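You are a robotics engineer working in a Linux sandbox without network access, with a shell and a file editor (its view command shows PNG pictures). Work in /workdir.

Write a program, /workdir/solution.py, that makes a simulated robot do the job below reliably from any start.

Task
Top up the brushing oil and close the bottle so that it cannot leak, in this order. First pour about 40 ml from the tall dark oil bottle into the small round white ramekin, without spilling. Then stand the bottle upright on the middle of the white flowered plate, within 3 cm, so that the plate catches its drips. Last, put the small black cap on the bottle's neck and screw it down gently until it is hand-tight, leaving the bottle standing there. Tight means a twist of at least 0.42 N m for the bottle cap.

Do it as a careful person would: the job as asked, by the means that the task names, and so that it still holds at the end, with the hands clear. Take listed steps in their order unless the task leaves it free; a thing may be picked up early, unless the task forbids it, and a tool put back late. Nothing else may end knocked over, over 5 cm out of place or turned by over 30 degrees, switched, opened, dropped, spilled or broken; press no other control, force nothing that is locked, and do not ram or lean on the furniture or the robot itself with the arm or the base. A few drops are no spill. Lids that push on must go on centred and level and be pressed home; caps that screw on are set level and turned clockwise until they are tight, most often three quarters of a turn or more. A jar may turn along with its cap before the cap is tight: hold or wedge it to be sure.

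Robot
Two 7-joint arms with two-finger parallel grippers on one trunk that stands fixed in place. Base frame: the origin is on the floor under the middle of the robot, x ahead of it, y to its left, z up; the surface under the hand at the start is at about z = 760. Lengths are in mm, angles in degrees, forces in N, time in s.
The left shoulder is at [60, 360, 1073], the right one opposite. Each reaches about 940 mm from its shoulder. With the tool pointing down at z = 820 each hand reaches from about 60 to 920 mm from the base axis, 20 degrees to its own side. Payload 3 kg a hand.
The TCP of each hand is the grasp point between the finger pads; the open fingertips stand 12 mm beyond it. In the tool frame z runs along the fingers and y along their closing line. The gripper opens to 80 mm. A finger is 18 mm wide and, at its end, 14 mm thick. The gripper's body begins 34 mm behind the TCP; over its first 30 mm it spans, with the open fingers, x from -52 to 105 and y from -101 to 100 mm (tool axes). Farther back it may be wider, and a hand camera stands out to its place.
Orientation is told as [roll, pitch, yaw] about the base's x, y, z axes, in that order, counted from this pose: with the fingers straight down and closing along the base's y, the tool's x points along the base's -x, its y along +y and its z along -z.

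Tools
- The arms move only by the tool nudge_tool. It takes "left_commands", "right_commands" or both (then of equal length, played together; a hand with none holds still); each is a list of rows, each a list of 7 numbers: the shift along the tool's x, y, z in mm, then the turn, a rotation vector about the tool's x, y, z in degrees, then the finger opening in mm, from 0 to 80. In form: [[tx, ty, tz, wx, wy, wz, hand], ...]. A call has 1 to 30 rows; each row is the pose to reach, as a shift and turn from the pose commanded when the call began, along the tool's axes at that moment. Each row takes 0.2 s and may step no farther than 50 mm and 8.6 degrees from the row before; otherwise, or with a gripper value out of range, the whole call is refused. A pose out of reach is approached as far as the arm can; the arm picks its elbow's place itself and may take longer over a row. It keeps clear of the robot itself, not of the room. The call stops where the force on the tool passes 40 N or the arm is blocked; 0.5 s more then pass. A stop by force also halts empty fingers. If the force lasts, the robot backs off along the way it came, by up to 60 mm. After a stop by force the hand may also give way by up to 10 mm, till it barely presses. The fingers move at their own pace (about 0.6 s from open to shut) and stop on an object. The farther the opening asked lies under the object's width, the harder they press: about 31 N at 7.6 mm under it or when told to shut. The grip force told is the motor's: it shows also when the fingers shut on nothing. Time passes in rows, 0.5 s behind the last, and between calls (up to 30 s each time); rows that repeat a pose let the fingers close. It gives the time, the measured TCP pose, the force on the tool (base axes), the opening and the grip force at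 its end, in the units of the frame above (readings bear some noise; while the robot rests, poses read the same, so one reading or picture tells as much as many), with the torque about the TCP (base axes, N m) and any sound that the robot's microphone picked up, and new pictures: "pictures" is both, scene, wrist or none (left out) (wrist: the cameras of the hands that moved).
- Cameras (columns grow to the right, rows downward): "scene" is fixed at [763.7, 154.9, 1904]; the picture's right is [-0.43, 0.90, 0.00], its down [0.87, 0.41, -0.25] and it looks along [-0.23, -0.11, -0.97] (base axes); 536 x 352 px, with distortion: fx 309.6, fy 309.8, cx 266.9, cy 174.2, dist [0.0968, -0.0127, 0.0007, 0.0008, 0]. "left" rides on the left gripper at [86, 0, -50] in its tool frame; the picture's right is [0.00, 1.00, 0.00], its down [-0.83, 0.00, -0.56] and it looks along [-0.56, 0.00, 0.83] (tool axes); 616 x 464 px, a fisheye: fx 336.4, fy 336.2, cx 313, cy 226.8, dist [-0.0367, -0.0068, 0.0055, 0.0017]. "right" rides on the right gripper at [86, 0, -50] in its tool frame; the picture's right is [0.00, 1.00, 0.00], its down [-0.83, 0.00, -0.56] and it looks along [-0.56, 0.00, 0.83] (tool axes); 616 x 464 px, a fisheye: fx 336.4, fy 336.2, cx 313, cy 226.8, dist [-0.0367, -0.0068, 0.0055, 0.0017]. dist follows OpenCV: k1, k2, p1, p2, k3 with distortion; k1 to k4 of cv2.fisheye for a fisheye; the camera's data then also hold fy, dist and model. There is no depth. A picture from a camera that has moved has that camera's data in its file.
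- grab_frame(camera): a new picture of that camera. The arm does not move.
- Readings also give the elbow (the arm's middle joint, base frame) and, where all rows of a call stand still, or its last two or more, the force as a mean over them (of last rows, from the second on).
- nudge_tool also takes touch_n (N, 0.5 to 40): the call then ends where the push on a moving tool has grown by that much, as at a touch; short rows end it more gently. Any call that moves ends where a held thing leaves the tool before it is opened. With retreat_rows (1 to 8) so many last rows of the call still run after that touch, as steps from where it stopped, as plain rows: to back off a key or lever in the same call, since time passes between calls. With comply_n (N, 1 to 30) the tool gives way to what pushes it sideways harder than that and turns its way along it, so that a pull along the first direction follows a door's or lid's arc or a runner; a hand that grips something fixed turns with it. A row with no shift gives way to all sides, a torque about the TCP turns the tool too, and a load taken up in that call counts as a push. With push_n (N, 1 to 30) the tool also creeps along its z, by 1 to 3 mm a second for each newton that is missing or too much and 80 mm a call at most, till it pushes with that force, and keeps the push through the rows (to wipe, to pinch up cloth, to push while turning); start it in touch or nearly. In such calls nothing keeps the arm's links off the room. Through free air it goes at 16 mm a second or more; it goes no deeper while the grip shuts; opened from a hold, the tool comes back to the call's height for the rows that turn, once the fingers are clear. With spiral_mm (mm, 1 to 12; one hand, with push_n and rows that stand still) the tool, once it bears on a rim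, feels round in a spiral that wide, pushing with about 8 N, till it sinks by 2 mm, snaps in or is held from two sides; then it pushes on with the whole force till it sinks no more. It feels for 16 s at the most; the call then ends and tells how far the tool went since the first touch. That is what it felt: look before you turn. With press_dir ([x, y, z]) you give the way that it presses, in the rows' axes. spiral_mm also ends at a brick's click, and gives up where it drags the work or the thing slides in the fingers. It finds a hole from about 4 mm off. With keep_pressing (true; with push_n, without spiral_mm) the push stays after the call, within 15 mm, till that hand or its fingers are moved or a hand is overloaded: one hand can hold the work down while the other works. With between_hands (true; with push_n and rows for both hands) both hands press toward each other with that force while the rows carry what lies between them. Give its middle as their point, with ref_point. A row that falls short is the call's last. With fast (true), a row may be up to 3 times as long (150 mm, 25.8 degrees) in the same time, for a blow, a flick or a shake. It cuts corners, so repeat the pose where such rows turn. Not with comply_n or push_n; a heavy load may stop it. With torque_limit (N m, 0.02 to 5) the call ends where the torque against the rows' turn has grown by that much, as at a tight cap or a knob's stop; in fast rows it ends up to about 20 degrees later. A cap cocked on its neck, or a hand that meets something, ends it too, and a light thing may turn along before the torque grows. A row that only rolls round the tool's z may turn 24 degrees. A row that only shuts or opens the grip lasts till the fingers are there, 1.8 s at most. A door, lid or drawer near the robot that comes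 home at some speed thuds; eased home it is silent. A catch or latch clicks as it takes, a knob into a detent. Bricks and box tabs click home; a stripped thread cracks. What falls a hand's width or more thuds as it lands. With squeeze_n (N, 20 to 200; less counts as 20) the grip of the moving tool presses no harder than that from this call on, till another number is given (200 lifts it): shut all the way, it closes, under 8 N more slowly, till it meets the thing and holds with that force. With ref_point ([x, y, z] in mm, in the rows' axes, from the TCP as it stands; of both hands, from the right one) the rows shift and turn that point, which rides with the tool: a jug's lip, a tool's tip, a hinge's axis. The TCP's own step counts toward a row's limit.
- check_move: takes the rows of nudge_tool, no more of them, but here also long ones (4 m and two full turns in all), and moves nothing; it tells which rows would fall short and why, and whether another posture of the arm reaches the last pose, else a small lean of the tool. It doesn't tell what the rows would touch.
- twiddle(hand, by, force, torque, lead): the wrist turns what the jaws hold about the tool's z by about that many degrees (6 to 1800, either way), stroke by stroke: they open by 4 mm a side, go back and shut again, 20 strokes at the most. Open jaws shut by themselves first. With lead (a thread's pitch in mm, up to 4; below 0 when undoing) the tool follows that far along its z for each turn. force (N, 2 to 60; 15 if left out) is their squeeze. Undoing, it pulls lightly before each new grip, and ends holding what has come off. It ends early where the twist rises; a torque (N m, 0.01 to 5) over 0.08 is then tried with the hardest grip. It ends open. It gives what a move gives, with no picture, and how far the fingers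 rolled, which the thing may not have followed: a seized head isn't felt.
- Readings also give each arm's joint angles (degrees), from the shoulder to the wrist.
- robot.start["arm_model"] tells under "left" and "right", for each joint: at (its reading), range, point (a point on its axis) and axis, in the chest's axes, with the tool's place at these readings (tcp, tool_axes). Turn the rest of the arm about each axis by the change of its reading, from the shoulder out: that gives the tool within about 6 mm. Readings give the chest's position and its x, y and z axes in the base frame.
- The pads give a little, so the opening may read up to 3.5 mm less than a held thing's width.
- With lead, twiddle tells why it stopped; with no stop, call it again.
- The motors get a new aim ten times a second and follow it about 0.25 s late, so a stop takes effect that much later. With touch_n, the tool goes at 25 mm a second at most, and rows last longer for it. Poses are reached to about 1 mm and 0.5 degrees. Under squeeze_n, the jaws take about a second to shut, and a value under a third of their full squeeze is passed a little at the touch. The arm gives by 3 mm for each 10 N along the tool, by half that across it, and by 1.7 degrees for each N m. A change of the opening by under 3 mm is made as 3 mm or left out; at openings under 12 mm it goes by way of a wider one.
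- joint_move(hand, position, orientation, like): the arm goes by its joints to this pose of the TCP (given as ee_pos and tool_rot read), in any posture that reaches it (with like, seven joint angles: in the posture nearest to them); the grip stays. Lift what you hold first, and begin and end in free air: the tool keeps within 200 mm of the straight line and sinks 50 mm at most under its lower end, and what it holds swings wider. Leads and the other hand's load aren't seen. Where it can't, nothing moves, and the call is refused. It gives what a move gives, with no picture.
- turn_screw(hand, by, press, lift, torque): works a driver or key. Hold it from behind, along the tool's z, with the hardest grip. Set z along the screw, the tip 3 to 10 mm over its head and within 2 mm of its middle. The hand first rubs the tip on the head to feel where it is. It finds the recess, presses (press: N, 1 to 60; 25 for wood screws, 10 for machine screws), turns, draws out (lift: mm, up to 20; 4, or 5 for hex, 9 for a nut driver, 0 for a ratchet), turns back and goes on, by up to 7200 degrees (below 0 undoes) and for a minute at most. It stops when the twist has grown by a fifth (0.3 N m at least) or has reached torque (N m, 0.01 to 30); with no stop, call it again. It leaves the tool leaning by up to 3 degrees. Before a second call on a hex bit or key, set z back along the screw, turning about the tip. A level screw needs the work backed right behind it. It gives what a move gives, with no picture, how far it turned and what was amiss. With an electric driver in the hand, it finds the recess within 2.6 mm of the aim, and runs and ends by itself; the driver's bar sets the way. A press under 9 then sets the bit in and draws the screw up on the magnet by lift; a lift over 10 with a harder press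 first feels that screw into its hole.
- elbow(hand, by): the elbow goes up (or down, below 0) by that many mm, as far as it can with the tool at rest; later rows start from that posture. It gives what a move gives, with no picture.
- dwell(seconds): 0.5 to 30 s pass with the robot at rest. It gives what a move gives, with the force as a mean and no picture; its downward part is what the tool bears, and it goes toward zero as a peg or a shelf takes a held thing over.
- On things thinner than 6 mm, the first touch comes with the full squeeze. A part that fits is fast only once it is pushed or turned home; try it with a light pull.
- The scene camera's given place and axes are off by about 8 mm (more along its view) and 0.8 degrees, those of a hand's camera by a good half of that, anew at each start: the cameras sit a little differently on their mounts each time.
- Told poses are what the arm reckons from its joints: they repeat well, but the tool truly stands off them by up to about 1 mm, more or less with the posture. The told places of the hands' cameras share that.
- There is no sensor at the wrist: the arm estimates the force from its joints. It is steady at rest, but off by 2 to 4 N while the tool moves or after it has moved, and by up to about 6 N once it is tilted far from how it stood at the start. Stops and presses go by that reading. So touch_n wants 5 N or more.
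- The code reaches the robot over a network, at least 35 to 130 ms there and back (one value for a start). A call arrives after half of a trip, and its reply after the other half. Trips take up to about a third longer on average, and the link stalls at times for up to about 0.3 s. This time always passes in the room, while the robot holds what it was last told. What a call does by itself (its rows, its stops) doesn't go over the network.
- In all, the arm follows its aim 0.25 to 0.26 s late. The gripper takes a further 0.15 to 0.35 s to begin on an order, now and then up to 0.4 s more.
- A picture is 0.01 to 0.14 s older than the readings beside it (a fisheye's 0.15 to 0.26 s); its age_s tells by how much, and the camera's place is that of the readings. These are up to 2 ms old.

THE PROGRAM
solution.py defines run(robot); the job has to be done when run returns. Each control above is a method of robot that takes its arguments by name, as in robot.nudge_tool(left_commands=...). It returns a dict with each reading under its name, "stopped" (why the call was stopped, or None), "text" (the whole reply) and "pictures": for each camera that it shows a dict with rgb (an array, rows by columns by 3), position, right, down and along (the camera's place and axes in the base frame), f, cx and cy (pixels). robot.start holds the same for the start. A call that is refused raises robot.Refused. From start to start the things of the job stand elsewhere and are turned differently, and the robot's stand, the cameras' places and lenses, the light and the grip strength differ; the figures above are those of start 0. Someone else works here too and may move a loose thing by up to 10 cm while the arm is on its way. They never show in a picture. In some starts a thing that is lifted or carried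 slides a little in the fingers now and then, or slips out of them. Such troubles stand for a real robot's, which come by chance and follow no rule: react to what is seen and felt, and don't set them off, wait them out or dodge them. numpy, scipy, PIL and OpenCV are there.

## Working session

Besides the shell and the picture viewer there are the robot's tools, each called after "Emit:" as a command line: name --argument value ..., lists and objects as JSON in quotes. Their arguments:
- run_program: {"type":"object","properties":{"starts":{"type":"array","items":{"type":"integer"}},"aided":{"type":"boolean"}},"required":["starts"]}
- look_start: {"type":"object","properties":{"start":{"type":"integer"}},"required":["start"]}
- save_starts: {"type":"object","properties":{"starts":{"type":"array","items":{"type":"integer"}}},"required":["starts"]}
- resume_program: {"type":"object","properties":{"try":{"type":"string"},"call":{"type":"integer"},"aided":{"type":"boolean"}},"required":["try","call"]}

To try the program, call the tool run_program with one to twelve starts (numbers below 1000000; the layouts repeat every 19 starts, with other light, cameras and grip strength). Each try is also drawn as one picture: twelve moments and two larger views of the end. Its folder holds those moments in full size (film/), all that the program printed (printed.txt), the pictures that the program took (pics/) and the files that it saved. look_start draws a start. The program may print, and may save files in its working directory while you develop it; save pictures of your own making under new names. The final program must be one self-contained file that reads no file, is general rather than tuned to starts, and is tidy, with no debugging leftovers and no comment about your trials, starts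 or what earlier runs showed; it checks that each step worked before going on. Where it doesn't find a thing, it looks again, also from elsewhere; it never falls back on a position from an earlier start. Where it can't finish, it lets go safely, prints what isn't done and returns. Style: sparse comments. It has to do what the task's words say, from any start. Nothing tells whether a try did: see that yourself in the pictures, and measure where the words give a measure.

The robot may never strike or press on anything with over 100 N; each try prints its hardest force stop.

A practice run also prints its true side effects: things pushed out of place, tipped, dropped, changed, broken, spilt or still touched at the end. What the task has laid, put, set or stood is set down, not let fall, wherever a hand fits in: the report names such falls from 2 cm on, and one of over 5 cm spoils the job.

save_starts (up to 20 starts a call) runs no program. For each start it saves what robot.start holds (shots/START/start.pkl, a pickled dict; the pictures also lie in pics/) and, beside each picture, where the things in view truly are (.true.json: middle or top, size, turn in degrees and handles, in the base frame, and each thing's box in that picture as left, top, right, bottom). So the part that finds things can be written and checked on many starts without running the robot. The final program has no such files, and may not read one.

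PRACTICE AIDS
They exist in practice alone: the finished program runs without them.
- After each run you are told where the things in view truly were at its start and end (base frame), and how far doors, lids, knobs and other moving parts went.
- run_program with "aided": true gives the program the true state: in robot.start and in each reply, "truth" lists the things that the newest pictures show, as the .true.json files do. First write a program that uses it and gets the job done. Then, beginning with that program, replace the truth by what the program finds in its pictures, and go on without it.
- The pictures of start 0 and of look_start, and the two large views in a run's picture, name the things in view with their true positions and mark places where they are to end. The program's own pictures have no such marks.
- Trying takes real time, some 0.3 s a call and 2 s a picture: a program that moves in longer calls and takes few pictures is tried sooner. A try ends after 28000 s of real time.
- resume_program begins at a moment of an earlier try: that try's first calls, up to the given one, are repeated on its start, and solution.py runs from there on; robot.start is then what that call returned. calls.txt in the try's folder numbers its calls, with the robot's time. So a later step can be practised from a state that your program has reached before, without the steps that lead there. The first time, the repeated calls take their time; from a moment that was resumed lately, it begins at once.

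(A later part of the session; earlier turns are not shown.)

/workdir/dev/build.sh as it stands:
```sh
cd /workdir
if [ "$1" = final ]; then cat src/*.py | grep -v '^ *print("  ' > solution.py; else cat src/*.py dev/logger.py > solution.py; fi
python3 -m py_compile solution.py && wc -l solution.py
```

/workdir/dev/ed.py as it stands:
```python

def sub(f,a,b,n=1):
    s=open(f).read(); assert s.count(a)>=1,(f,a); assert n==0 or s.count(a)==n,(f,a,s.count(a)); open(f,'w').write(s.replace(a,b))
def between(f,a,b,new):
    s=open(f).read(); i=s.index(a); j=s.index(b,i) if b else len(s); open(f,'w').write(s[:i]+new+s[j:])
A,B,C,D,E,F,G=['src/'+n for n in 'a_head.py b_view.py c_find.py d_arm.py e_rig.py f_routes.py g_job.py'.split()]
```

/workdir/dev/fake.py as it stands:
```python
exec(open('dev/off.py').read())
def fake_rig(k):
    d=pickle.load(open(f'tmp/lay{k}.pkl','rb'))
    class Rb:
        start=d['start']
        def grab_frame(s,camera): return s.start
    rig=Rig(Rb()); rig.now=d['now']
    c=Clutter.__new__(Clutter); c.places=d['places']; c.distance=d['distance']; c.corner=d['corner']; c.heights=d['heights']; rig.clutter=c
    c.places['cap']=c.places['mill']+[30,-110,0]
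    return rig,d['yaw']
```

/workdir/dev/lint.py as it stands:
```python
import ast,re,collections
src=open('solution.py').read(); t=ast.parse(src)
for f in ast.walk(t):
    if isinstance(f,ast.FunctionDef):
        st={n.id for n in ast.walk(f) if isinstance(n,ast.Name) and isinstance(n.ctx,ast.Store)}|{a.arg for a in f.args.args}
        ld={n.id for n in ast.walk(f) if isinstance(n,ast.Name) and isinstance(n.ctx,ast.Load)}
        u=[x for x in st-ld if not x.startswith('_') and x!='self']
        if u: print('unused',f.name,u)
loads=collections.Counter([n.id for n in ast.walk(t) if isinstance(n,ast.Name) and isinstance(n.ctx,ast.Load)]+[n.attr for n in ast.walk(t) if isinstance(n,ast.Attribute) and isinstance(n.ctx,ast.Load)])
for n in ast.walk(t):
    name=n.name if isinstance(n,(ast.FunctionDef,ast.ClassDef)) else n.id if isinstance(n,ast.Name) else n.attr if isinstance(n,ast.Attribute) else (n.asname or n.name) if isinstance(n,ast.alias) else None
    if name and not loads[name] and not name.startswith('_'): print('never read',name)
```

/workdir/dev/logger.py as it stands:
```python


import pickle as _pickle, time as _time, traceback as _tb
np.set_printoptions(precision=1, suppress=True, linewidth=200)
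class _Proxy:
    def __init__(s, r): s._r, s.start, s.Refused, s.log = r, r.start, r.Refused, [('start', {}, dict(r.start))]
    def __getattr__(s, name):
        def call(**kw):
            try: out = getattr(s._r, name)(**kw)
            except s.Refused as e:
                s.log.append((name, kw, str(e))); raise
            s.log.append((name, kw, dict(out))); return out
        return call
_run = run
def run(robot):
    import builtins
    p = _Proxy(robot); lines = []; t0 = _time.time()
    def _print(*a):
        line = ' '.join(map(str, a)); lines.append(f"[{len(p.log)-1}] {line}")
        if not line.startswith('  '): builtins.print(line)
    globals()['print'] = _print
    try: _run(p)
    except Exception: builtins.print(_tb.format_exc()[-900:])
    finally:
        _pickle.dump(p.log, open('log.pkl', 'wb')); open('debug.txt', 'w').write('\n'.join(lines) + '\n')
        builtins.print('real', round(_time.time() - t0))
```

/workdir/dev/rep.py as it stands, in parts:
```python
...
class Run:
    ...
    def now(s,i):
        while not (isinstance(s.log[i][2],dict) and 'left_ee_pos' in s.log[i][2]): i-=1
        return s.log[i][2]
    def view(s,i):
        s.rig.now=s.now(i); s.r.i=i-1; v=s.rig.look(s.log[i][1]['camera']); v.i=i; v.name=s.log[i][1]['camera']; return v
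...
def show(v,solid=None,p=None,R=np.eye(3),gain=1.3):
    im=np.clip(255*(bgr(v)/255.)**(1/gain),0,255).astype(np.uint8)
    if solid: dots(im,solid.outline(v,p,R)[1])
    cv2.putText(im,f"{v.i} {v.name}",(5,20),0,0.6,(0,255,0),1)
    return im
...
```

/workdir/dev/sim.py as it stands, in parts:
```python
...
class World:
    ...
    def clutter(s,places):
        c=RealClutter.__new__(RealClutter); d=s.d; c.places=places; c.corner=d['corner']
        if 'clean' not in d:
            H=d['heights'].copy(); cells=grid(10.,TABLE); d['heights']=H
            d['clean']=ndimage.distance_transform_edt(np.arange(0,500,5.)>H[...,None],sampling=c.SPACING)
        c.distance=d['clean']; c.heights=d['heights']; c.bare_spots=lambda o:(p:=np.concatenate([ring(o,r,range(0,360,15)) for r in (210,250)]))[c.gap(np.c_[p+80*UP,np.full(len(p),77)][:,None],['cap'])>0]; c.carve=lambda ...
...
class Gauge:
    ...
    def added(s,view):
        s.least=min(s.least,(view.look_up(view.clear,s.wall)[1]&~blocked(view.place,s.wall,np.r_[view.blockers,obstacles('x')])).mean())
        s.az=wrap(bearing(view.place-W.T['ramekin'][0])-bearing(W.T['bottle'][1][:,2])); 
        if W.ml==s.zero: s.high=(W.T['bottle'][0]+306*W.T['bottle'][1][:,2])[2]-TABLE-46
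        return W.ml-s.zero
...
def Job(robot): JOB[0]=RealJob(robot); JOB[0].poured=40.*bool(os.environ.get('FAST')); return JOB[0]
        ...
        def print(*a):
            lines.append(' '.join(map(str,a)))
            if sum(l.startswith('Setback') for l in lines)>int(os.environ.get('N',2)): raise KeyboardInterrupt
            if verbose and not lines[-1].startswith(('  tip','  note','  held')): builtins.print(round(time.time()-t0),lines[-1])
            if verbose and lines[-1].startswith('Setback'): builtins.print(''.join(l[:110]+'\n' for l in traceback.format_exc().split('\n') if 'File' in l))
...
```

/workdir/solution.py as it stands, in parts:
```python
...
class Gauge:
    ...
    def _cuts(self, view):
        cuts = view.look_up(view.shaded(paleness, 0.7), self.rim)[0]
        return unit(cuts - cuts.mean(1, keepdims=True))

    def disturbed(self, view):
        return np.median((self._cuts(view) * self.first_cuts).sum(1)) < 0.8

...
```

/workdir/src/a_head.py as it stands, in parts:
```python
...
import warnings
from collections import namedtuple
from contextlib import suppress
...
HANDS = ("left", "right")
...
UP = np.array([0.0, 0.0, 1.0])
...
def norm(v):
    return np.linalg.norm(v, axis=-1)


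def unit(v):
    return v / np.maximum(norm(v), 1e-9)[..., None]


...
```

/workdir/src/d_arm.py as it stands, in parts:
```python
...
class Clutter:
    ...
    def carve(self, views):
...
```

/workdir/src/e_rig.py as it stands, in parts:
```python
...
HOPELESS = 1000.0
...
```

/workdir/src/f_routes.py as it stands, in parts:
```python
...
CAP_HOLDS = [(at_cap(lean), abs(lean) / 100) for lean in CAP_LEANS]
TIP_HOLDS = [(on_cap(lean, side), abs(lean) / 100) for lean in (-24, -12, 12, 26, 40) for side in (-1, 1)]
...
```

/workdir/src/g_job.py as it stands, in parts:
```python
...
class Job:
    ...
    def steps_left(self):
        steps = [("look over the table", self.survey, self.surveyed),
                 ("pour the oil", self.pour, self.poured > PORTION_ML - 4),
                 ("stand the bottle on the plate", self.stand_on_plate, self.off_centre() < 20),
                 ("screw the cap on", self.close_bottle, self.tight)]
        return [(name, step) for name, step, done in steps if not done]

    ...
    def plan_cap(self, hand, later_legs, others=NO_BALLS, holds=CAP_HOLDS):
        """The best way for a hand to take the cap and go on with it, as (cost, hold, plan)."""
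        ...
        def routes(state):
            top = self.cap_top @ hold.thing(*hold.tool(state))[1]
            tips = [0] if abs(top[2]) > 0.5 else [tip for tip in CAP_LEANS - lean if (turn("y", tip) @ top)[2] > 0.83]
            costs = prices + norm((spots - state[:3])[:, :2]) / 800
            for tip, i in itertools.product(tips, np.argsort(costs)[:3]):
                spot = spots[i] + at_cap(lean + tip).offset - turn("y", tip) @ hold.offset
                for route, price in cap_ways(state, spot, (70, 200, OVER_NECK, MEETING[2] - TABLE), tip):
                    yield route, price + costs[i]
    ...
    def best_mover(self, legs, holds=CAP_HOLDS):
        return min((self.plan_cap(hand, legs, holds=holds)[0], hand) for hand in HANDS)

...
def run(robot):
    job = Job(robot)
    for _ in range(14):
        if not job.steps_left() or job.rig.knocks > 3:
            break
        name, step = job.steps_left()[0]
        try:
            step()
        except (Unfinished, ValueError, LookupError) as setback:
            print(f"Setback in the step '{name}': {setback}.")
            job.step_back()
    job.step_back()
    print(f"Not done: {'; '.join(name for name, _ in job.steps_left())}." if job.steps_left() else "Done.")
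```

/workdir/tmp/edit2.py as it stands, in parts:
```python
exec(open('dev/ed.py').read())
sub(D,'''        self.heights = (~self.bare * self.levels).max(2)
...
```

```bash
cd /workdir && cat > dev/e53.py <<'EOF'
exec(open('dev/rep.py').read())
r=Run('030_start161'); job=r.job; rig=r.rig
job.places['bottle']=np.array([596.5,-30.5,765.]); job.places['cap']=np.array([821.,104.5,760.]); job.bottle_yaw=15
vs=[r.view(i) for i in (163,186,190)]
rig.clutter.carve(vs); rig.now=r.now(190); job.cap_top=-UP
print(job.places)
for name,legs,holds in (('none',no_legs,CAP_HOLDS),('hand over',job.hand_over_legs,CAP_HOLDS),('aside',job.aside_legs,CAP_HOLDS),('tip none',no_legs,TIP_HOLDS),('draw',job.drawing_legs,TIP_HOLDS)):
    for hand in HANDS:
        c,h,p=job.plan_cap(hand,legs,holds=holds); print(name,hand,round(c,2),h and h.offset,p and p.routes[0][-1],p and p.joints)
H=rig.clutter.heights; c=rig.clutter.corner; i,j=((job.places['cap']-c)/10)[:2].astype(int)
for row in H[i-12:i+13,j-14:j+15]: print(''.join(str(int(x/10)) if x else '.' for x in row))
cv2.imwrite('/tmp/e53.png',np.hstack([show(v) for v in vs[1:]]))
EOF
export OMP_NUM_THREADS=1 OPENBLAS_NUM_THREADS=1; python3 dev/e53.py | cut -c1-200
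```

```text
{'bottle': array([596.5, -30.5, 765. ]), 'plate': array([599.1 , -28.71, 760.  ]), 'ramekin': array([ 371.53, -117.93,  760.  ]), 'cap': array([821. , 104.5, 760. ]), 'mill': array([771.01, 140.31, 76
none left 1000.0 None None None
none right 1000.0 None None None
hand over left 1000.0 None None None
hand over right 1000.0 None None None
aside left 1000.0 None None None
aside right 1000.0 None None None
tip none left 1000.0 None None None
tip none right 1000.0 None None None
draw left 1000.0 None None None
draw right 1000.0 None None None
.............................
.............................
.............................
.............................
.............................
.............................
.............................
.............................
.............................
.............................
.............................
.............................
.............................
...........................99
.......................999..9
......................899998.
.....................68999999
.....................79999999
....................369999999
....................368999999
....................378999999
....................478999999
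....................469999999
....................469999999
....................369999999
```

View /tmp/e53.png

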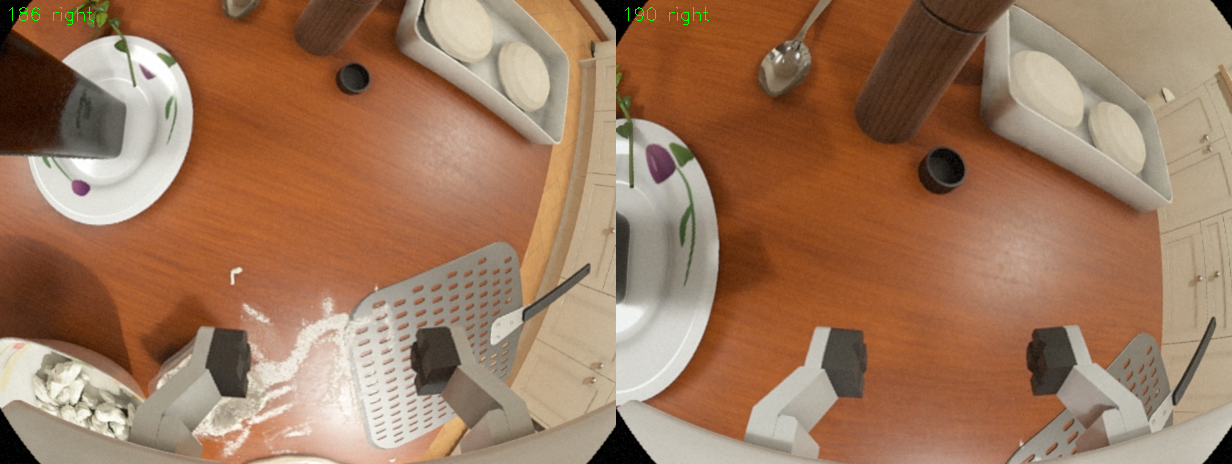

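```bash
cd /workdir && python3 - <<'EOF'
import glob,re,numpy as np
n=0
for f in sorted(glob.glob('runs/0[123]*/debug.txt')):
    t=open(f).read().split('\n'); n+=1
    caps=[(i,np.array([float(x) for x in re.findall(r'-?\d+\.?\d*',l.split('array')[1])[:2]])) for i,l in enumerate(t) if 'note cap (array' in l]
    for i,l in enumerate(t):
        if 'cap slipped' in l:
            a=[c for j,c in caps if j<i]; b=[c for j,c in caps if j>i]
            if a and b: print(f[5:-10],a[-1],b[0],(b[0]-a[-1]).round(),end=' | ')
            else: print(f[5:-10],'lost',end=' | ')
print(n)
EOF
```

```text
024_start71 [799.8  82. ] [860.8 110.4] [61. 28.] | 025_start103 [851.4  80.5] [ 706.9 -138.1] [-144. -219.] | 025_start111 [799.1  79.5] [789.4  83.2] [-10.   4.] | 026_start106 [801.5  27.3] [830.3   5.4] [ 29. -22.] | 026_start117 [750.5  30.9] [699.4  93.4] [-51.  63.] | 028_start128 [800.   81.4] [871.  125.8] [71. 44.] | 028_start128 [839.6  64. ] [ 876.6 -496.9] [  37. -561.] | 029_start149 [800.1  80. ] [799.8  78.7] [-0. -1.] | 030_start161 [801.   30.8] [821.1 104.7] [20. 74.] | 86
```

```bash
cd /workdir && cat > dev/e54.py <<'EOF'
exec(open('dev/rep.py').read())
import builtins
print=lambda *a:None
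runs={}
for f in sorted(glob.glob('runs/02[5689]_*/log.pkl')+glob.glob('runs/030_*/log.pkl')):
    run=f.split('/')[1]; runs[int(run.split('start')[1])%19]=run
for L in map(int,sys.argv[1:]):
    r=Run(runs[L]); job=r.job; rig=r.rig; P=job.places; rng=np.random.default_rng(L)
    rig.now=r.log[0][2]; home=P['cap'].copy(); P['bottle']=P['plate']+5*UP; job.cap_top=-UP; mill=P['mill'].copy(); out=[]
    while len(out)<10:
        c=home+np.r_[rng.normal(0,50,2),0]
        if norm(c-mill)<47 or norm(c-P['plate'])<100: continue
        P['cap']=c; P['mill']=mill; P['bottle']=P['plate']+5*UP
        def ok():
            if job.best_mover(job.hand_over_legs)[0]<HOPELESS: return 'g'
            if job.best_mover(job.drawing_legs,TIP_HOLDS)[0]<HOPELESS: return 'd'
        res=ok()
        if not res:
            P['bottle']=np.array([300,-300,760.]); res=ok(); res=res and 'b'+res
            P['bottle']=P['plate']+5*UP; P['mill']=mill+40*unit(mill-c); m=ok()
            res=(res or 'X')+'/m'+str(m)+str(c[:2].round().astype(int))
        out.append(res)
    builtins.print(L,home[:2].round(),mill[:2].round(),' '.join(out),flush=True)
EOF
export OMP_NUM_THREADS=1 OPENBLAS_NUM_THREADS=1; (python3 dev/e54.py 0 1 2 3 4 5 6 7 8 9 > /tmp/a.txt 2>&1 &  python3 dev/e54.py 10 11 12 13 14 15 16 17 18 > /tmp/b.txt 2>&1; wait); cat /tmp/a.txt /tmp/b.txt | cut -c1-200
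```

```text
0 [852. 229.] [822. 340.] g g g d g g g g g g
1 [800.  29.] [771. 141.] g g d g g g g g g g
2 [799.  82.] [769. 192.] g bg/mg[779 -40] bd/mNone[889 139] bg/mg[783 120] d g g g g g
3 [749.  30.] [720. 140.] g g g g d g g g g g
4 [800.  82.] [771. 191.] g d g g g X/md[812 161] g g g g
5 [750.  80.] [720. 190.] g g g g d g g g g g
6 [802. 130.] [773. 241.] X/mNone[855 219] bd/mNone[853 198] X/mNone[835 205] bg/mg[817 158] g bg/mg[760 149] bd/mg[773 194] X/mNone[867 220] bd/mNone[801 199] d
7 [850. 129.] [820. 240.] g g g X/mg[853 196] g g g g g g
8 [852.  80.] [822. 191.] g g g g X/md[900 150] d X/md[895 156] g X/mg[850 152] g
9 [800.  31.] [771. 140.] g g g d g g bd/mg[842  45] g d g
10 [802.  80.] [772. 191.] g g g d g g g g g g
11 [800.  30.] [770. 139.] X/mg[801  98] g g g g g g g g g
12 [852.  80.] [821. 190.] bg/mg[851 132] X/mg[889 116] X/mNone[933  20] g g g g X/md[896 128] g d
13 [850.  30.] [820. 140.] X/mNone[ 942 -124] X/mNone[898  33] X/mNone[916  49] X/mNone[942  31] g d g d g X/mNone[934  18]
14 [801.  81.] [771. 191.] g g d g g X/mNone[933  37] X/mNone[819 217] g g g
15 [801.  80.] [771. 190.] g g g g g g X/mg[817 150] X/md[827 163] g g
16 [800.  79.] [770. 190.] g d d g g g d d g g
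17 [799.  31.] [769. 141.] d g g g g g g g d g
18 [799.  81.] [769. 190.] g g bd/mNone[899 127] g X/mNone[879 223] bd/mg[752 134] g bd/mg[853 106] g g
```

```bash
cd /workdir && sed -n 1,20p src/a_head.py && python3 - <<'EOF'
exec(open('dev/ed.py').read())
sub(A,"from collections import namedtuple","from collections import Counter, namedtuple")
sub(G,'''    job = Job(robot)
    for _ in range(14):
        if not job.steps_left() or job.rig.knocks > 3:
''','''    job, setbacks = Job(robot), Counter()
    for _ in range(14):
        if not job.steps_left() or max([job.rig.knocks, *setbacks.values()]) > 3:
''')
sub(G,'''            print(f"Setback in the step '{name}': {setback}.")
''','''            print(f"Setback in the step '{name}': {setback}.")
            setbacks[str(setback)] += 1
''')
EOF
grep -n "Gauge\|RIM" dev/sim.py dev/fake.py | cut -c1-220
```

```text
"""Pour 40 ml of oil into the ramekin, stand the bottle on the plate and screw its cap on.

One hand carries and holds the bottle. The other watches it, reads the oil level and works the cap.
Lengths are in mm and angles in degrees, in the base frame unless a name says otherwise.
"""
import itertools
import warnings
from collections import namedtuple
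from contextlib import suppress

import cv2
import numpy as np
from scipy import ndimage
from scipy.optimize import least_squares
from scipy.spatial.distance import cdist
from scipy.spatial.transform import Rotation

HANDS = ("left", "right")
OTHER = {"left": "right", "right": "left"}
UP = np.array([0.0, 0.0, 1.0])
dev/sim.py:107:NAMES={id(BOTTLE):'bottle',id(CAP):'cap',id(RIM):'ramekin',id(PLATE):'plate',id(MILL):'mill'}
dev/sim.py:134:FINDERS={n:finder(n,s,l) for n,s,l in (('bottle',BOTTLE,.5),('plate',PLATE,.5),('ramekin',RIM,.7),('cap',CAP,.8))}
dev/sim.py:137:class Gauge:
```

```bash
cd /workdir && sed -n 105,165p dev/sim.py | cut -c1-260
```

```text
def Clutter(views,places): return W.clutter(places)
Clutter.POSTS=RealClutter.POSTS
NAMES={id(BOTTLE):'bottle',id(CAP):'cap',id(RIM):'ramekin',id(PLATE):'plate',id(MILL):'mill'}
def obstacles(n):
    out=[NO_BALLS]
    if n!='bottle': p,R=W.T['bottle']; out.append(np.c_[p+(BOTTLE_BALLS[:,:3]+MIDDLE*UP)@R.T,BOTTLE_BALLS[:,3]])
    if n!='mill': out.append([[*(W.T['mill'][0]+z*UP),28] for z in range(20,170,30)])
    return np.concatenate(out)
class Fit:
    def __init__(s,solid,views,place,x,spread,reaches=None):
        n=NAMES.get(id(solid),'bottle'); p,R=W.T[n]; seen=total=0
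        if n=='cap' and R[:,2]@place(np.array(x,float))[1][:,2]<0: p,R=p+18*R[:,2],R@turn('y',180)
        for v in views:
            pts=solid.outline(v,p,R)[0]@R.T+p; total+=len(pts); seen+=(~blocked(v.place,pts,obstacles(n))).sum() if len(pts) else 0
        def res(y):
            a,b=place(y); out=[a-p,100*(b[:,2]-R[:,2]),1e-3*(y-x)]
            if solid is BOTTLE: out.append([wrap(bearing(b[:,0]@R),90)])
            return np.concatenate(out)
        s.edges=[(v,) for v in views]; s.x=least_squares(res,np.array(x,float)).x; s.p,s.R=place(s.x); s.count=int(seen); s.support=.97*seen/max(total,1)
        if norm(place(np.array(x,float))[0]-p)>20 or s.R[:,2]@R[:,2]<.9: s.support=0.1; s.x=np.array(x,float); s.p,s.R=place(s.x)
    def closeness(s): return s.support
def finder(n,solid,least):
    def f(views,area=AREA):
        p,R=W.T[n]
        if len(area)==3: area=AREA
        fit=Fit(solid,views,standing(TABLE),np.r_[p[:2],bearing(R[:,0])][:2+(n=='bottle')],None)
        if n=='cap': fit=fit_cap(views,at_height(p+9*R[:,2],TABLE))
        return fit if area[0][0]<p[0]<area[0][1] and area[1][0]<p[1]<area[1][1] and fit.support>least and fit.count>=25 else None
    return f
FINDERS={n:finder(n,s,l) for n,s,l in (('bottle',BOTTLE,.5),('plate',PLATE,.5),('ramekin',RIM,.7),('cap',CAP,.8))}
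find_cap=FINDERS['cap']; looks_hollow=lambda *a:W.T['cap'][1][2,2]<-.5; find_mill=finder('mill',MILL,.5)
agreed_corners=lambda v:None; fit_mounts=lambda *a:None
class Gauge:
    RADIUS=38.
    def __init__(s,view,ramekin): s.zero=W.ml; s.levels=[15]; s.wall=ring(ramekin+20*UP,38,bearing(ramekin-view.place)+np.arange(-46,47,2.)); s.least=1; W.gauge=s; s.zen=np.degrees(np.arccos(unit(view.place-ramekin)[2])); s.d=norm(view.place-ramekin)
    def added(s,view):
        s.least=min(s.least,(view.look_up(view.clear,s.wall)[1]&~blocked(view.place,s.wall,np.r_[view.blockers,obstacles('x')])).mean())
        s.az=wrap(bearing(view.place-W.T['ramekin'][0])-bearing(W.T['bottle'][1][:,2])); 
        if W.ml==s.zero: s.high=(W.T['bottle'][0]+306*W.T['bottle'][1][:,2])[2]-TABLE-46
        return W.ml-s.zero
JOB=[None]; RealJob=Job
def Job(robot): JOB[0]=RealJob(robot); JOB[0].poured=40.*bool(os.environ.get('FAST')); return JOB[0]
if __name__=='__main__':
  verbose=os.environ.get('V')
  for seed in map(int,sys.argv[1].split(',')):
    for k in (map(int,sys.argv[2:]) if sys.argv[2:] else range(19)):
        W=World(k,seed); lines=[]; t0=time.time()
        def print(*a):
            lines.append(' '.join(map(str,a)))
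            if sum(l.startswith('Setback') for l in lines)>int(os.environ.get('N',2)): raise KeyboardInterrupt
            if verbose and not lines[-1].startswith(('  tip','  note','  held')): builtins.print(round(time.time()-t0),lines[-1])
            if verbose and lines[-1].startswith('Setback'): builtins.print(''.join(l[:110]+'\n' for l in traceback.format_exc().split('\n') if 'File' in l))
        try: run(W)
        except KeyboardInterrupt: lines[-1]='GAVE UP'
        except Exception: lines.append(traceback.format_exc()[-700:])
        g=getattr(W,'gauge',None)
        if W.T['cap'][1][2,2]<.99: W.notes.append('CAP WRONG')
        builtins.print(seed,k,f'{time.time()-t0:.0f}s calls {W.calls} pics {W.pics} gaps {W.mingap.round()}',''.join(l.split()[1][0] if l.startswith('  grasp') else 'c' for l in lines if l.startswith(('  grasp','  set down cap'))),
            f'gauge {g.least:.2f} z{g.zen:.0f} d{g.d:.0f} a{g.az:.0f} h{g.high:.0f}' if g else '',*W.notes,*[l.replace('Setback in the step ','') for l in lines if not l.startswith(('  ','Poured','The bottle stands','The cap is tight'))],flush=True)
```

```bash
cd /workdir && python3 - <<'EOF'
exec(open('dev/ed.py').read())
sub('dev/sim.py',"    def added(s,view):\n","    first_cuts=np.ones((1,1))\n    def _cuts(s,v): return s.first_cuts\n    def disturbed(s,view): return norm(s.at-W.T['ramekin'][0])>4\n    def added(s,view):\n")
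sub('dev/sim.py',"s.zero=W.ml; s.levels","s.zero=W.ml; s.at=W.T['ramekin'][0].copy(); s.levels")
EOF
export OMP_NUM_THREADS=1 OPENBLAS_NUM_THREADS=1; (timeout 500 python3 dev/sim.py 1,2 3 9 > /tmp/a.txt 2>&1 & timeout 500 python3 dev/sim.py 3,4 5 12 > /tmp/b.txt 2>&1; wait); cat /tmp/a.txt /tmp/b.txt | cut -c1-250; sh dev/build.sh final; python3 dev/lint.py; awk 'length>120' solution.py; grep -n "print(" solution.py | cut -c1-140; cp -r src bak/src_1500
```

```text
1 3 29s calls 169 pics 88 gaps [18. 29.] rrl gauge 1.00 z36 d354 a-60 h44 moved bottle [800. -78.] Done.
1 9 25s calls 184 pics 92 gaps [ 9. 18.] llcl gauge 1.00 z36 d354 a80 h55 moved bottle [731.  11.] Done.
2 3 25s calls 150 pics 82 gaps [25. 24.] rr gauge 1.00 z36 d354 a-60 h44 moved ramekin [ 273. -427.] Done.
2 9 16s calls 163 pics 83 gaps [ 9. 18.] ll gauge 1.00 z46 d348 a40 h121 moved ramekin [ 315. -151.] Done.
3 5 18s calls 146 pics 79 gaps [25. 26.] lr gauge 1.00 z36 d354 a60 h55 moved plate [344. -10.] Done.
3 12 35s calls 224 pics 108 gaps [18. 29.] llclr gauge 1.00 z36 d354 a60 h55 moved plate [624.  29.] Done.
4 5 54s calls 159 pics 78 gaps [26. 43.] lr gauge 1.00 z36 d354 a60 h55 moved cap [777. 171.] 'screw the cap on': the cap is out of reach. 'screw the cap on': the cap is out of reach. GAVE UP
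4 12 40s calls 158 pics 84 gaps [13. 29.] lcr gauge 1.00 z36 d354 a60 h55 moved cap [764.  81.] Done.
1866 solution.py
never read run
1467:                return print(f"Poured {self.poured:.0f} ml.")
1534:        print(f"The bottle stands {self.off_centre():.0f} mm from the plate's middle.")
1809:                return print(f"The cap is tight at {torque:.2f} N m after {self.screwed:.0f} degrees.")
1862:            print(f"Setback in the step '{name}': {setback}.")
1866:    print(f"Not done: {'; '.join(name for name, _ in job.steps_left())}." if job.steps_left() else "Done.")
```

```bash
cd /workdir && sh dev/build.sh
```

```text
1909 solution.py
```

Emit:
run_program --starts '[162,163,164,165,166,167,168,169,170,171,177,184]'

```text
start 162: the program ran to its end; ended at 357 s after 275 calls; force stops 0; side effects: none; picture: runs/031_start162/film.png
truly, at the start (base frame, mm): olive oil bottle middle [840.0, -42.0, 913.0], turned -166.0 degrees; oil dish middle [386.0, -412.0, 783.0], turned 13.0 degrees; plate top [485.0, 25.0, 765.0], turned -74.0 degrees; mozzarella piece middle [614.0, -342.0, 805.0], turned -89.0 degrees; mozzarella piece middle [621.0, -313.0, 801.0], turned -56.0 degrees; mozzarella piece middle [584.0, -319.0, 795.0], turned -87.0 degrees; mozzarella piece middle [582.0, -294.0, 794.0], turned -80.0 degrees
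truly, at the end (base frame, mm): olive oil bottle middle [489.0, 22.0, 918.0], turned -136.0 degrees; oil dish middle [386.0, -412.0, 783.0], turned 13.0 degrees; plate top [485.0, 25.0, 765.0], turned -74.0 degrees; mozzarella piece middle [614.0, -342.0, 805.0], turned -89.0 degrees; mozzarella piece middle [621.0, -313.0, 801.0], turned -56.0 degrees; mozzarella piece middle [584.0, -319.0, 795.0], turned -87.0 degrees; mozzarella piece middle [582.0, -294.0, 794.0], turned -80.0 degrees
Poured 40 ml.
The bottle stands 2 mm from the plate's middle.
Setback in the step 'screw the cap on': the right arm was stopped: it fell short.
Setback in the step 'screw the cap on': the right arm was stopped: it fell short.
Setback in the step 'screw the cap on': the right arm was stopped: it fell short.
Setback in the step 'screw the cap on': the right arm was stopped: it fell short.
Not done: screw the cap on.
real 1070

start 163: the program ran to its end; ended at 311 s after 220 calls; force stops 0; side effects: none; picture: runs/031_start163/film.png
truly, at the start (base frame, mm): olive oil bottle middle [797.0, -65.0, 913.0], turned 45.0 degrees; oil dish middle [403.0, -442.0, 783.0], turned -42.0 degrees; plate top [494.0, -72.0, 765.0], turned -93.0 degrees
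truly, at the end (base frame, mm): olive oil bottle middle [497.0, -69.0, 918.0], turned -45.0 degrees; oil dish middle [403.0, -442.0, 783.0], turned -42.0 degrees; bottle cap middle [497.0, -69.0, 1066.0], turned -88.0 degrees
Poured 39 ml.
The bottle stands 1 mm from the plate's middle.
The cap is tight at 0.60 N m after 366 degrees.
The bottle stands 3 mm from the plate's middle.
Done.
real 1065

start 164: the program ran to its end; ended at 414 s after 268 calls; force stops 0; side effects: basil sprig was pushed out of place; picture: runs/031_start164/film.png
truly, at the start (base frame, mm): olive oil bottle middle [851.0, -31.0, 913.0], turned 112.0 degrees; oil dish middle [334.0, -206.0, 783.0], turned -173.0 degrees; plate top [547.0, 19.0, 765.0], turned 40.0 degrees
truly, at the end (base frame, mm): olive oil bottle middle [546.0, 15.0, 918.0], turned 120.0 degrees; oil dish middle [334.0, -206.0, 783.0], turned -173.0 degrees; bottle cap middle [546.0, 15.0, 1066.0], turned -91.0 degrees
Poured 40 ml.
The bottle stands 1 mm from the plate's middle.
The cap is tight at 0.60 N m after 361 degrees.
The bottle stands 2 mm from the plate's middle.
Done.
real 1223

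start 165: the program ran to its end; ended at 333 s after 221 calls; force stops 0; side effects: none; picture: runs/031_start165/film.png
truly, at the start (base frame, mm): olive oil bottle middle [757.0, -46.0, 913.0], turned 48.0 degrees; oil dish middle [322.0, -341.0, 783.0], turned 40.0 degrees; plate top [409.0, -137.0, 765.0], turned -84.0 degrees
truly, at the end (base frame, mm): olive oil bottle middle [411.0, -137.0, 918.0], turned 16.0 degrees; oil dish middle [322.0, -341.0, 783.0], turned 40.0 degrees; bottle cap middle [411.0, -137.0, 1066.0], turned -66.0 degrees
Poured 40 ml.
The bottle stands 2 mm from the plate's middle.
The cap is tight at 0.60 N m after 349 degrees.
The bottle stands 1 mm from the plate's middle.
Done.
real 1083

start 166: the program ran to its end; ended at 301 s after 212 calls; force stops 0; side effects: none; picture: runs/031_start166/film.png
truly, at the start (base frame, mm): olive oil bottle middle [790.0, -16.0, 913.0], turned -135.0 degrees; oil dish middle [331.0, -313.0, 783.0], turned 126.0 degrees; plate top [330.0, -28.0, 765.0], turned -6.0 degrees
truly, at the end (base frame, mm): olive oil bottle middle [332.0, -23.0, 918.0], turned -15.0 degrees; oil dish middle [331.0, -313.0, 783.0], turned 126.0 degrees; plate top [330.0, -28.0, 765.0], turned -6.0 degrees; bottle cap middle [332.0, -23.0, 1066.0], turned 159.0 degrees
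Poured 39 ml.
The bottle stands 3 mm from the plate's middle.
The cap is tight at 0.60 N m after 364 degrees.
The bottle stands 7 mm from the plate's middle.
Done.
real 1104

start 167: the program ran to its end; ended at 333 s after 236 calls; force stops 0; side effects: none; picture: runs/031_start167/film.png
truly, at the start (base frame, mm): olive oil bottle middle [699.0, 67.0, 913.0], turned -53.0 degrees; oil dish middle [430.0, -299.0, 783.0], turned -10.0 degrees; plate top [500.0, 0.0, 765.0], turned -90.0 degrees; pepper mill middle [770.0, 190.0, 850.0], turned -90.0 degrees
truly, at the end (base frame, mm): olive oil bottle middle [502.0, -1.0, 918.0], turned -45.0 degrees; oil dish middle [430.0, -299.0, 783.0], turned -10.0 degrees; plate top [500.0, 0.0, 765.0], turned -90.0 degrees; bottle cap middle [502.0, -1.0, 1066.0], turned -144.0 degrees; pepper mill middle [770.0, 190.0, 850.0], turned -90.0 degrees
Poured 40 ml.
The bottle stands 1 mm from the plate's middle.
The cap is tight at 0.60 N m after 345 degrees.
The bottle stands 1 mm from the plate's middle.
Done.
real 1067

start 168: the program ran to its end; ended at 294 s after 225 calls; force stops 0; side effects: none; picture: runs/031_start168/film.png
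truly, at the start (base frame, mm): olive oil bottle middle [833.0, -80.0, 913.0], turned 14.0 degrees; oil dish middle [314.0, 33.0, 783.0], turned 12.0 degrees; plate top [525.0, 12.0, 765.0], turned -60.0 degrees; mozzarella piece middle [582.0, -295.0, 794.0], turned -80.0 degrees; mozzarella piece middle [584.0, -319.0, 795.0], turned -87.0 degrees; mozzarella piece middle [621.0, -313.0, 801.0], turned -56.0 degrees; mozzarella piece middle [613.0, -342.0, 805.0], turned -89.0 degrees; mozzarella piece middle [603.0, -292.0, 791.0], turned -92.0 degrees; mozzarella piece middle [599.0, -265.0, 790.0], turned -100.0 degrees; square bowl middle [634.0, -285.0, 804.0], turned -90.0 degrees
truly, at the end (base frame, mm): olive oil bottle middle [527.0, 13.0, 918.0], turned -106.0 degrees; oil dish middle [314.0, 33.0, 783.0], turned 12.0 degrees; plate top [525.0, 12.0, 765.0], turned -60.0 degrees; bottle cap middle [527.0, 13.0, 1066.0], turned -96.0 degrees; mozzarella piece middle [582.0, -295.0, 794.0], turned -80.0 degrees; mozzarella piece middle [584.0, -319.0, 795.0], turned -87.0 degrees; mozzarella piece middle [621.0, -313.0, 801.0], turned -56.0 degrees; mozzarella piece middle [613.0, -342.0, 805.0], turned -89.0 degrees; mozzarella piece middle [603.0, -292.0, 791.0], turned -92.0 degrees; mozzarella piece middle [599.0, -265.0, 790.0], turned -100.0 degrees; square bowl middle [634.0, -285.0, 804.0], turned -90.0 degrees
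Poured 39 ml.
The bottle stands 1 mm from the plate's middle.
The cap is tight at 0.60 N m after 351 degrees.
The bottle stands 2 mm from the plate's middle.
Done.
real 1044

start 169: the program ran to its end; ended at 331 s after 213 calls; force stops 0; side effects: none; picture: runs/031_start169/film.png
truly, at the start (base frame, mm): olive oil bottle middle [827.0, -59.0, 913.0], turned 3.0 degrees; oil dish middle [280.0, -297.0, 783.0], turned -174.0 degrees; plate top [441.0, -86.0, 765.0], turned -113.0 degrees; pepper mill middle [770.0, 140.0, 850.0], turned -90.0 degrees; flour spoon middle [675.0, 210.0, 769.0], turned -87.0 degrees
truly, at the end (base frame, mm): olive oil bottle middle [442.0, -86.0, 918.0], turned -75.0 degrees; oil dish middle [280.0, -297.0, 783.0], turned -174.0 degrees; bottle cap middle [442.0, -86.0, 1066.0], turned 156.0 degrees; pepper mill middle [770.0, 140.0, 850.0], turned -90.0 degrees; flour spoon middle [675.0, 210.0, 769.0], turned -87.0 degrees
Poured 40 ml.
The bottle stands 2 mm from the plate's middle.
The cap is tight at 0.60 N m after 350 degrees.
The bottle stands 1 mm from the plate's middle.
Done.
real 1100

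start 170: the program ran to its end; ended at 431 s after 257 calls; force stops 0; side effects: none; picture: runs/031_start170/film.png
truly, at the start (base frame, mm): olive oil bottle middle [800.0, -24.0, 913.0], turned -148.0 degrees; oil dish middle [292.0, -72.0, 783.0], turned -68.0 degrees; plate top [556.0, 10.0, 765.0], turned 143.0 degrees
truly, at the end (base frame, mm): olive oil bottle middle [558.0, 9.0, 918.0], turned -135.0 degrees; oil dish middle [292.0, -72.0, 783.0], turned -68.0 degrees; bottle cap middle [558.0, 9.0, 1066.0], turned -15.0 degrees
Poured 40 ml.
The bottle stands 1 mm from the plate's middle.
The cap is tight at 0.60 N m after 365 degrees.
The bottle stands 0 mm from the plate's middle.
Done.
real 1220

start 171: the program ran to its end; ended at 294 s after 222 calls; force stops 0; side effects: none; picture: runs/031_start171/film.png
truly, at the start (base frame, mm): olive oil bottle middle [745.0, 185.0, 913.0], turned -22.0 degrees; oil dish middle [384.0, -246.0, 783.0], turned 65.0 degrees; plate top [385.0, 54.0, 765.0], turned -171.0 degrees
truly, at the end (base frame, mm): olive oil bottle middle [385.0, 55.0, 918.0], turned 15.0 degrees; oil dish middle [384.0, -246.0, 783.0], turned 65.0 degrees; bottle cap middle [385.0, 55.0, 1066.0], turned -71.0 degrees
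truly, parts that move: oven power switch turns from 0 (shut) to 90 (open) degrees: 0 at the start, 0 to 0 on the way, 0 at the end
Poured 41 ml.
The bottle stands 2 mm from the plate's middle.
The cap is tight at 0.60 N m after 333 degrees.
The bottle stands 2 mm from the plate's middle.
Done.
real 1037

start 177: the program ran to its end; ended at 371 s after 246 calls; force stops 0; side effects: none; picture: runs/031_start177/film.png
truly, at the start (base frame, mm): olive oil bottle middle [828.0, 52.0, 913.0], turned 111.0 degrees; oil dish middle [336.0, -211.0, 783.0], turned -105.0 degrees; plate top [628.0, 92.0, 765.0], turned -91.0 degrees; pepper mill middle [770.0, 240.0, 850.0], turned -90.0 degrees
truly, at the end (base frame, mm): olive oil bottle middle [630.0, 88.0, 918.0], turned 120.0 degrees; oil dish middle [336.0, -211.0, 783.0], turned -105.0 degrees; plate top [628.0, 92.0, 765.0], turned -91.0 degrees; bottle cap middle [630.0, 88.0, 1066.0], turned -86.0 degrees; pepper mill middle [770.0, 240.0, 850.0], turned -90.0 degrees
Poured 41 ml.
The bottle stands 2 mm from the plate's middle.
The cap is tight at 0.60 N m after 338 degrees.
The bottle stands 4 mm from the plate's middle.
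Done.
real 1122

start 184: the program ran to its end; ended at 314 s after 221 calls; force stops 0; side effects: none; picture: runs/031_start184/film.png
truly, at the start (base frame, mm): olive oil bottle middle [757.0, -46.0, 913.0], turned 48.0 degrees; oil dish middle [322.0, -341.0, 783.0], turned 40.0 degrees; plate top [409.0, -137.0, 765.0], turned -84.0 degrees; mozzarella piece middle [632.0, -345.0, 794.0], turned -80.0 degrees; mozzarella piece middle [634.0, -369.0, 795.0], turned -87.0 degrees; mozzarella piece middle [663.0, -392.0, 805.0], turned -89.0 degrees; mozzarella piece middle [671.0, -363.0, 801.0], turned -56.0 degrees; basil sprig middle [462.0, -223.0, 786.0], turned -92.0 degrees; mozzarella piece middle [653.0, -342.0, 791.0], turned -92.0 degrees; mozzarella piece middle [649.0, -315.0, 790.0], turned -100.0 degrees; square bowl middle [684.0, -335.0, 804.0], turned -90.0 degrees
truly, at the end (base frame, mm): olive oil bottle middle [414.0, -134.0, 918.0], turned 15.0 degrees; oil dish middle [322.0, -341.0, 783.0], turned 40.0 degrees; bottle cap middle [414.0, -134.0, 1066.0], turned -69.0 degrees; mozzarella piece middle [632.0, -345.0, 794.0], turned -80.0 degrees; mozzarella piece middle [634.0, -369.0, 795.0], turned -87.0 degrees; mozzarella piece middle [663.0, -392.0, 805.0], turned -89.0 degrees; mozzarella piece middle [671.0, -363.0, 801.0], turned -56.0 degrees; basil sprig middle [462.0, -224.0, 785.0], turned -91.0 degrees; mozzarella piece middle [653.0, -342.0, 791.0], turned -92.0 degrees; mozzarella piece middle [649.0, -315.0, 790.0], turned -100.0 degrees; square bowl middle [684.0, -335.0, 804.0], turned -90.0 degrees
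Poured 42 ml.
The bottle stands 3 mm from the plate's middle.
The cap is tight at 0.60 N m after 354 degrees.
The bottle stands 4 mm from the plate's middle.
Done.
real 1051
```

```bash
cd /workdir && grep -v "  tip\|held\|note\|hollow" runs/031_start162/debug.txt | cut -c1-150 | sed -n 5,30p; echo; grep -v "  tip\|held\|note [bprm]\|hollow" runs/031_start164/debug.txt | cut -c1-170; cat dev/dump.py
```

```text
[146] Poured 40 ml.
[146]   plan 3 3 0.12 [ 486.3   22.  1043.    45.     0.     0. ]
[159]   set down bottle stopped in row 10 (left hand): the force on the tool changed by as much as was asked; the  [487.6  25.3 916.5]
[162] The bottle stands 2 mm from the plate's middle.
[177]   steady option right 135.21506968920187 0.07 1.07 1000.07
[177]   steady option right -44.78493031079819 0.22 1.07 2.26
[180]   grasp right 188.0 [488.1  23.9 918.  -44.8   0.    0. ] 0.22
[192] Setback in the step 'screw the cap on': the right arm was stopped: it fell short.
[205]   steady option right 135.21506968920187 0.08 1.11 1000.08
[205]   steady option right -44.78493031079819 0.18 1.11 3.04
[205]   steady option left 45.21506968920184 0.12 1.45 1000.12
[205]   steady option left -134.78493031079813 0.3 1.45 4.29
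[205]   grasp right 188.0 [489.   24.3 918.  -44.8   0.    0. ] 0.18
[216] Setback in the step 'screw the cap on': the right arm was stopped: it fell short.
[229]   steady option right 135.21506968920187 0.08 1.12 1000.08
[229]   steady option right -44.78493031079819 0.18 1.12 3.03
[229]   steady option left 45.21506968920184 0.12 1.45 1000.12
[229]   steady option left -134.78493031079813 0.3 1.45 4.32
[229]   grasp right 188.0 [489.5  24.8 918.  -44.8   0.    0. ] 0.18
[240] Setback in the step 'screw the cap on': the right arm was stopped: it fell short.
[254]   steady option right 135.21506968920187 0.08 1.12 1000.08
[254]   steady option right -44.78493031079819 0.18 1.12 2.97
[254]   steady option left 45.21506968920184 0.12 1.46 1000.12
[254]   steady option left -134.78493031079813 0.3 1.46 4.29
[254]   grasp right 188.0 [489.   24.8 918.  -44.8   0.    0. ] 0.18
[265] Setback in the step 'screw the cap on': the right arm was stopped: it fell short.

[14]   note cap (array([849.3,  80.5]), 0.91, 250)
[14]   free cap 1.1177734208573893
[16]   grasp left 134.0 [851.5 -30.9 913.   26.7   0.    0. ] 1.67
[42]   set down bottle stopped in row 5 (left hand): the force on the tool changed by as much as was asked; the c [850.1 -23.2 911.6]
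[45]   grasp left 134.0 [848.7 -24.3 913.   21.4   0.    0. ] 1.36
[69]   plan 5 5 1.17 [ 414.4  -67.6  867.3 -120.    98.    40. ]
[116]   slid
[171] Poured 40 ml.
[171]   plan 3 3 0.07 [ 546.5   18.3 1043.    30.     0.     0. ]
[184]   set down bottle stopped in row 9 (left hand): the force on the tool changed by as much as was asked; the c [545.2  17.6 917.8]
[187] The bottle stands 1 mm from the plate's middle.
[198]   note cap (array([848.9,  79.3]), 1.0, 65)
[198]   steady option right 119.79162295896504 0.06 1.99 1000.06
[198]   steady option right -60.208377041034964 0.11 1.99 1000.11
[206]   cap plan left 2.17 [ 0.   0.  17.8] [ 848.9   79.3  960.  -150.     0.     0. ] [ 609.6  259.1  760.  -150.     0.     0. ] [0. 0. 1.]
[207]   note cap (array([850.1,  82.1]), 1.0, 62)
[209]   note cap (array([850.2,  81.8]), 1.0, 66)
[211]   note cap (array([850.4,  81.7]), 1.0, 66)
[215]   set down cap stopped in row 20 (left hand): the force on the tool changed by as much as was asked; the  [610.5 259.2 760.9]
[220]   note cap (array([608.4, 260.6]), 1.0, 65)
[220]   steady option right 119.79162295896504 0.07 0.43 0.88
[220]   grasp right 188.0 [545.9  17.1 918.  119.8   0.    0. ] 0.07
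[241]   cap plan left 0.85 [ 0.  0. 15.] [608.4 260.6 960.  -90.    0.    0. ] [ 546.4   15.9 1061.  -110.     0.     0. ] [0. 0. 1.]
[242]   note cap (array([607.5, 260.7]), 1.0, 65)
[244]   note cap (array([608.3, 260.9]), 1.0, 66)
[246]   note cap (array([608.5, 260.7]), 1.0, 70)
[251]   seat -0.6999771536993649 -0.6999771536993649 [-0.7  0.5  0.9] [-0.   0.7 -0.7]
[252]   plan 2 1 0.52 [ 546.4   15.9 1061.  -110.     0.     0. ]
[255]   first None 99.99935743274722 [-1.5  1.4  6.4]
[256]   twiddle the twist at the wrist rose to the torque asked for 360.9993574327472 [ 546.6   16.1 1072.3]
[257] The cap is tight at 0.60 N m after 361 degrees.
[262] The bottle stands 2 mm from the plate's middle.
[268] Done.
import pickle,sys,numpy as np
np.set_printoptions(precision=1,suppress=True,linewidth=200)
log=pickle.load(open(f'/workdir/runs/{sys.argv[1]}/log.pkl','rb'))
a,b=int(sys.argv[2]),int(sys.argv[3])
for i in range(a,min(b+1,len(log))):
    n,k,o=log[i]
    if isinstance(o,str): print(i,n,'REFUSED',o[:200]); continue
    if n=='grab_frame': print(i,'pic',k['camera']); continue
    h=k.get('hand') or ('left' if 'left_commands' in k else 'right')
    rows=k.get(h+'_commands'); opts={x:y for x,y in k.items() if not x.endswith('commands') and x not in('hand','position','orientation','like')}
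    print(i,n[:6],h[0],o['clock'],(len(rows),np.array(rows[-1])) if rows else '',opts or '','->',o[h+'_ee_pos'],o[h+'_tool_rot'],'F',o[h+'_contact_force'],'w',o[h+'_gripper_width'],'q',np.round(o[h+'_joint angles']).astype(int),(o['stopped'] or '')[:150])
```

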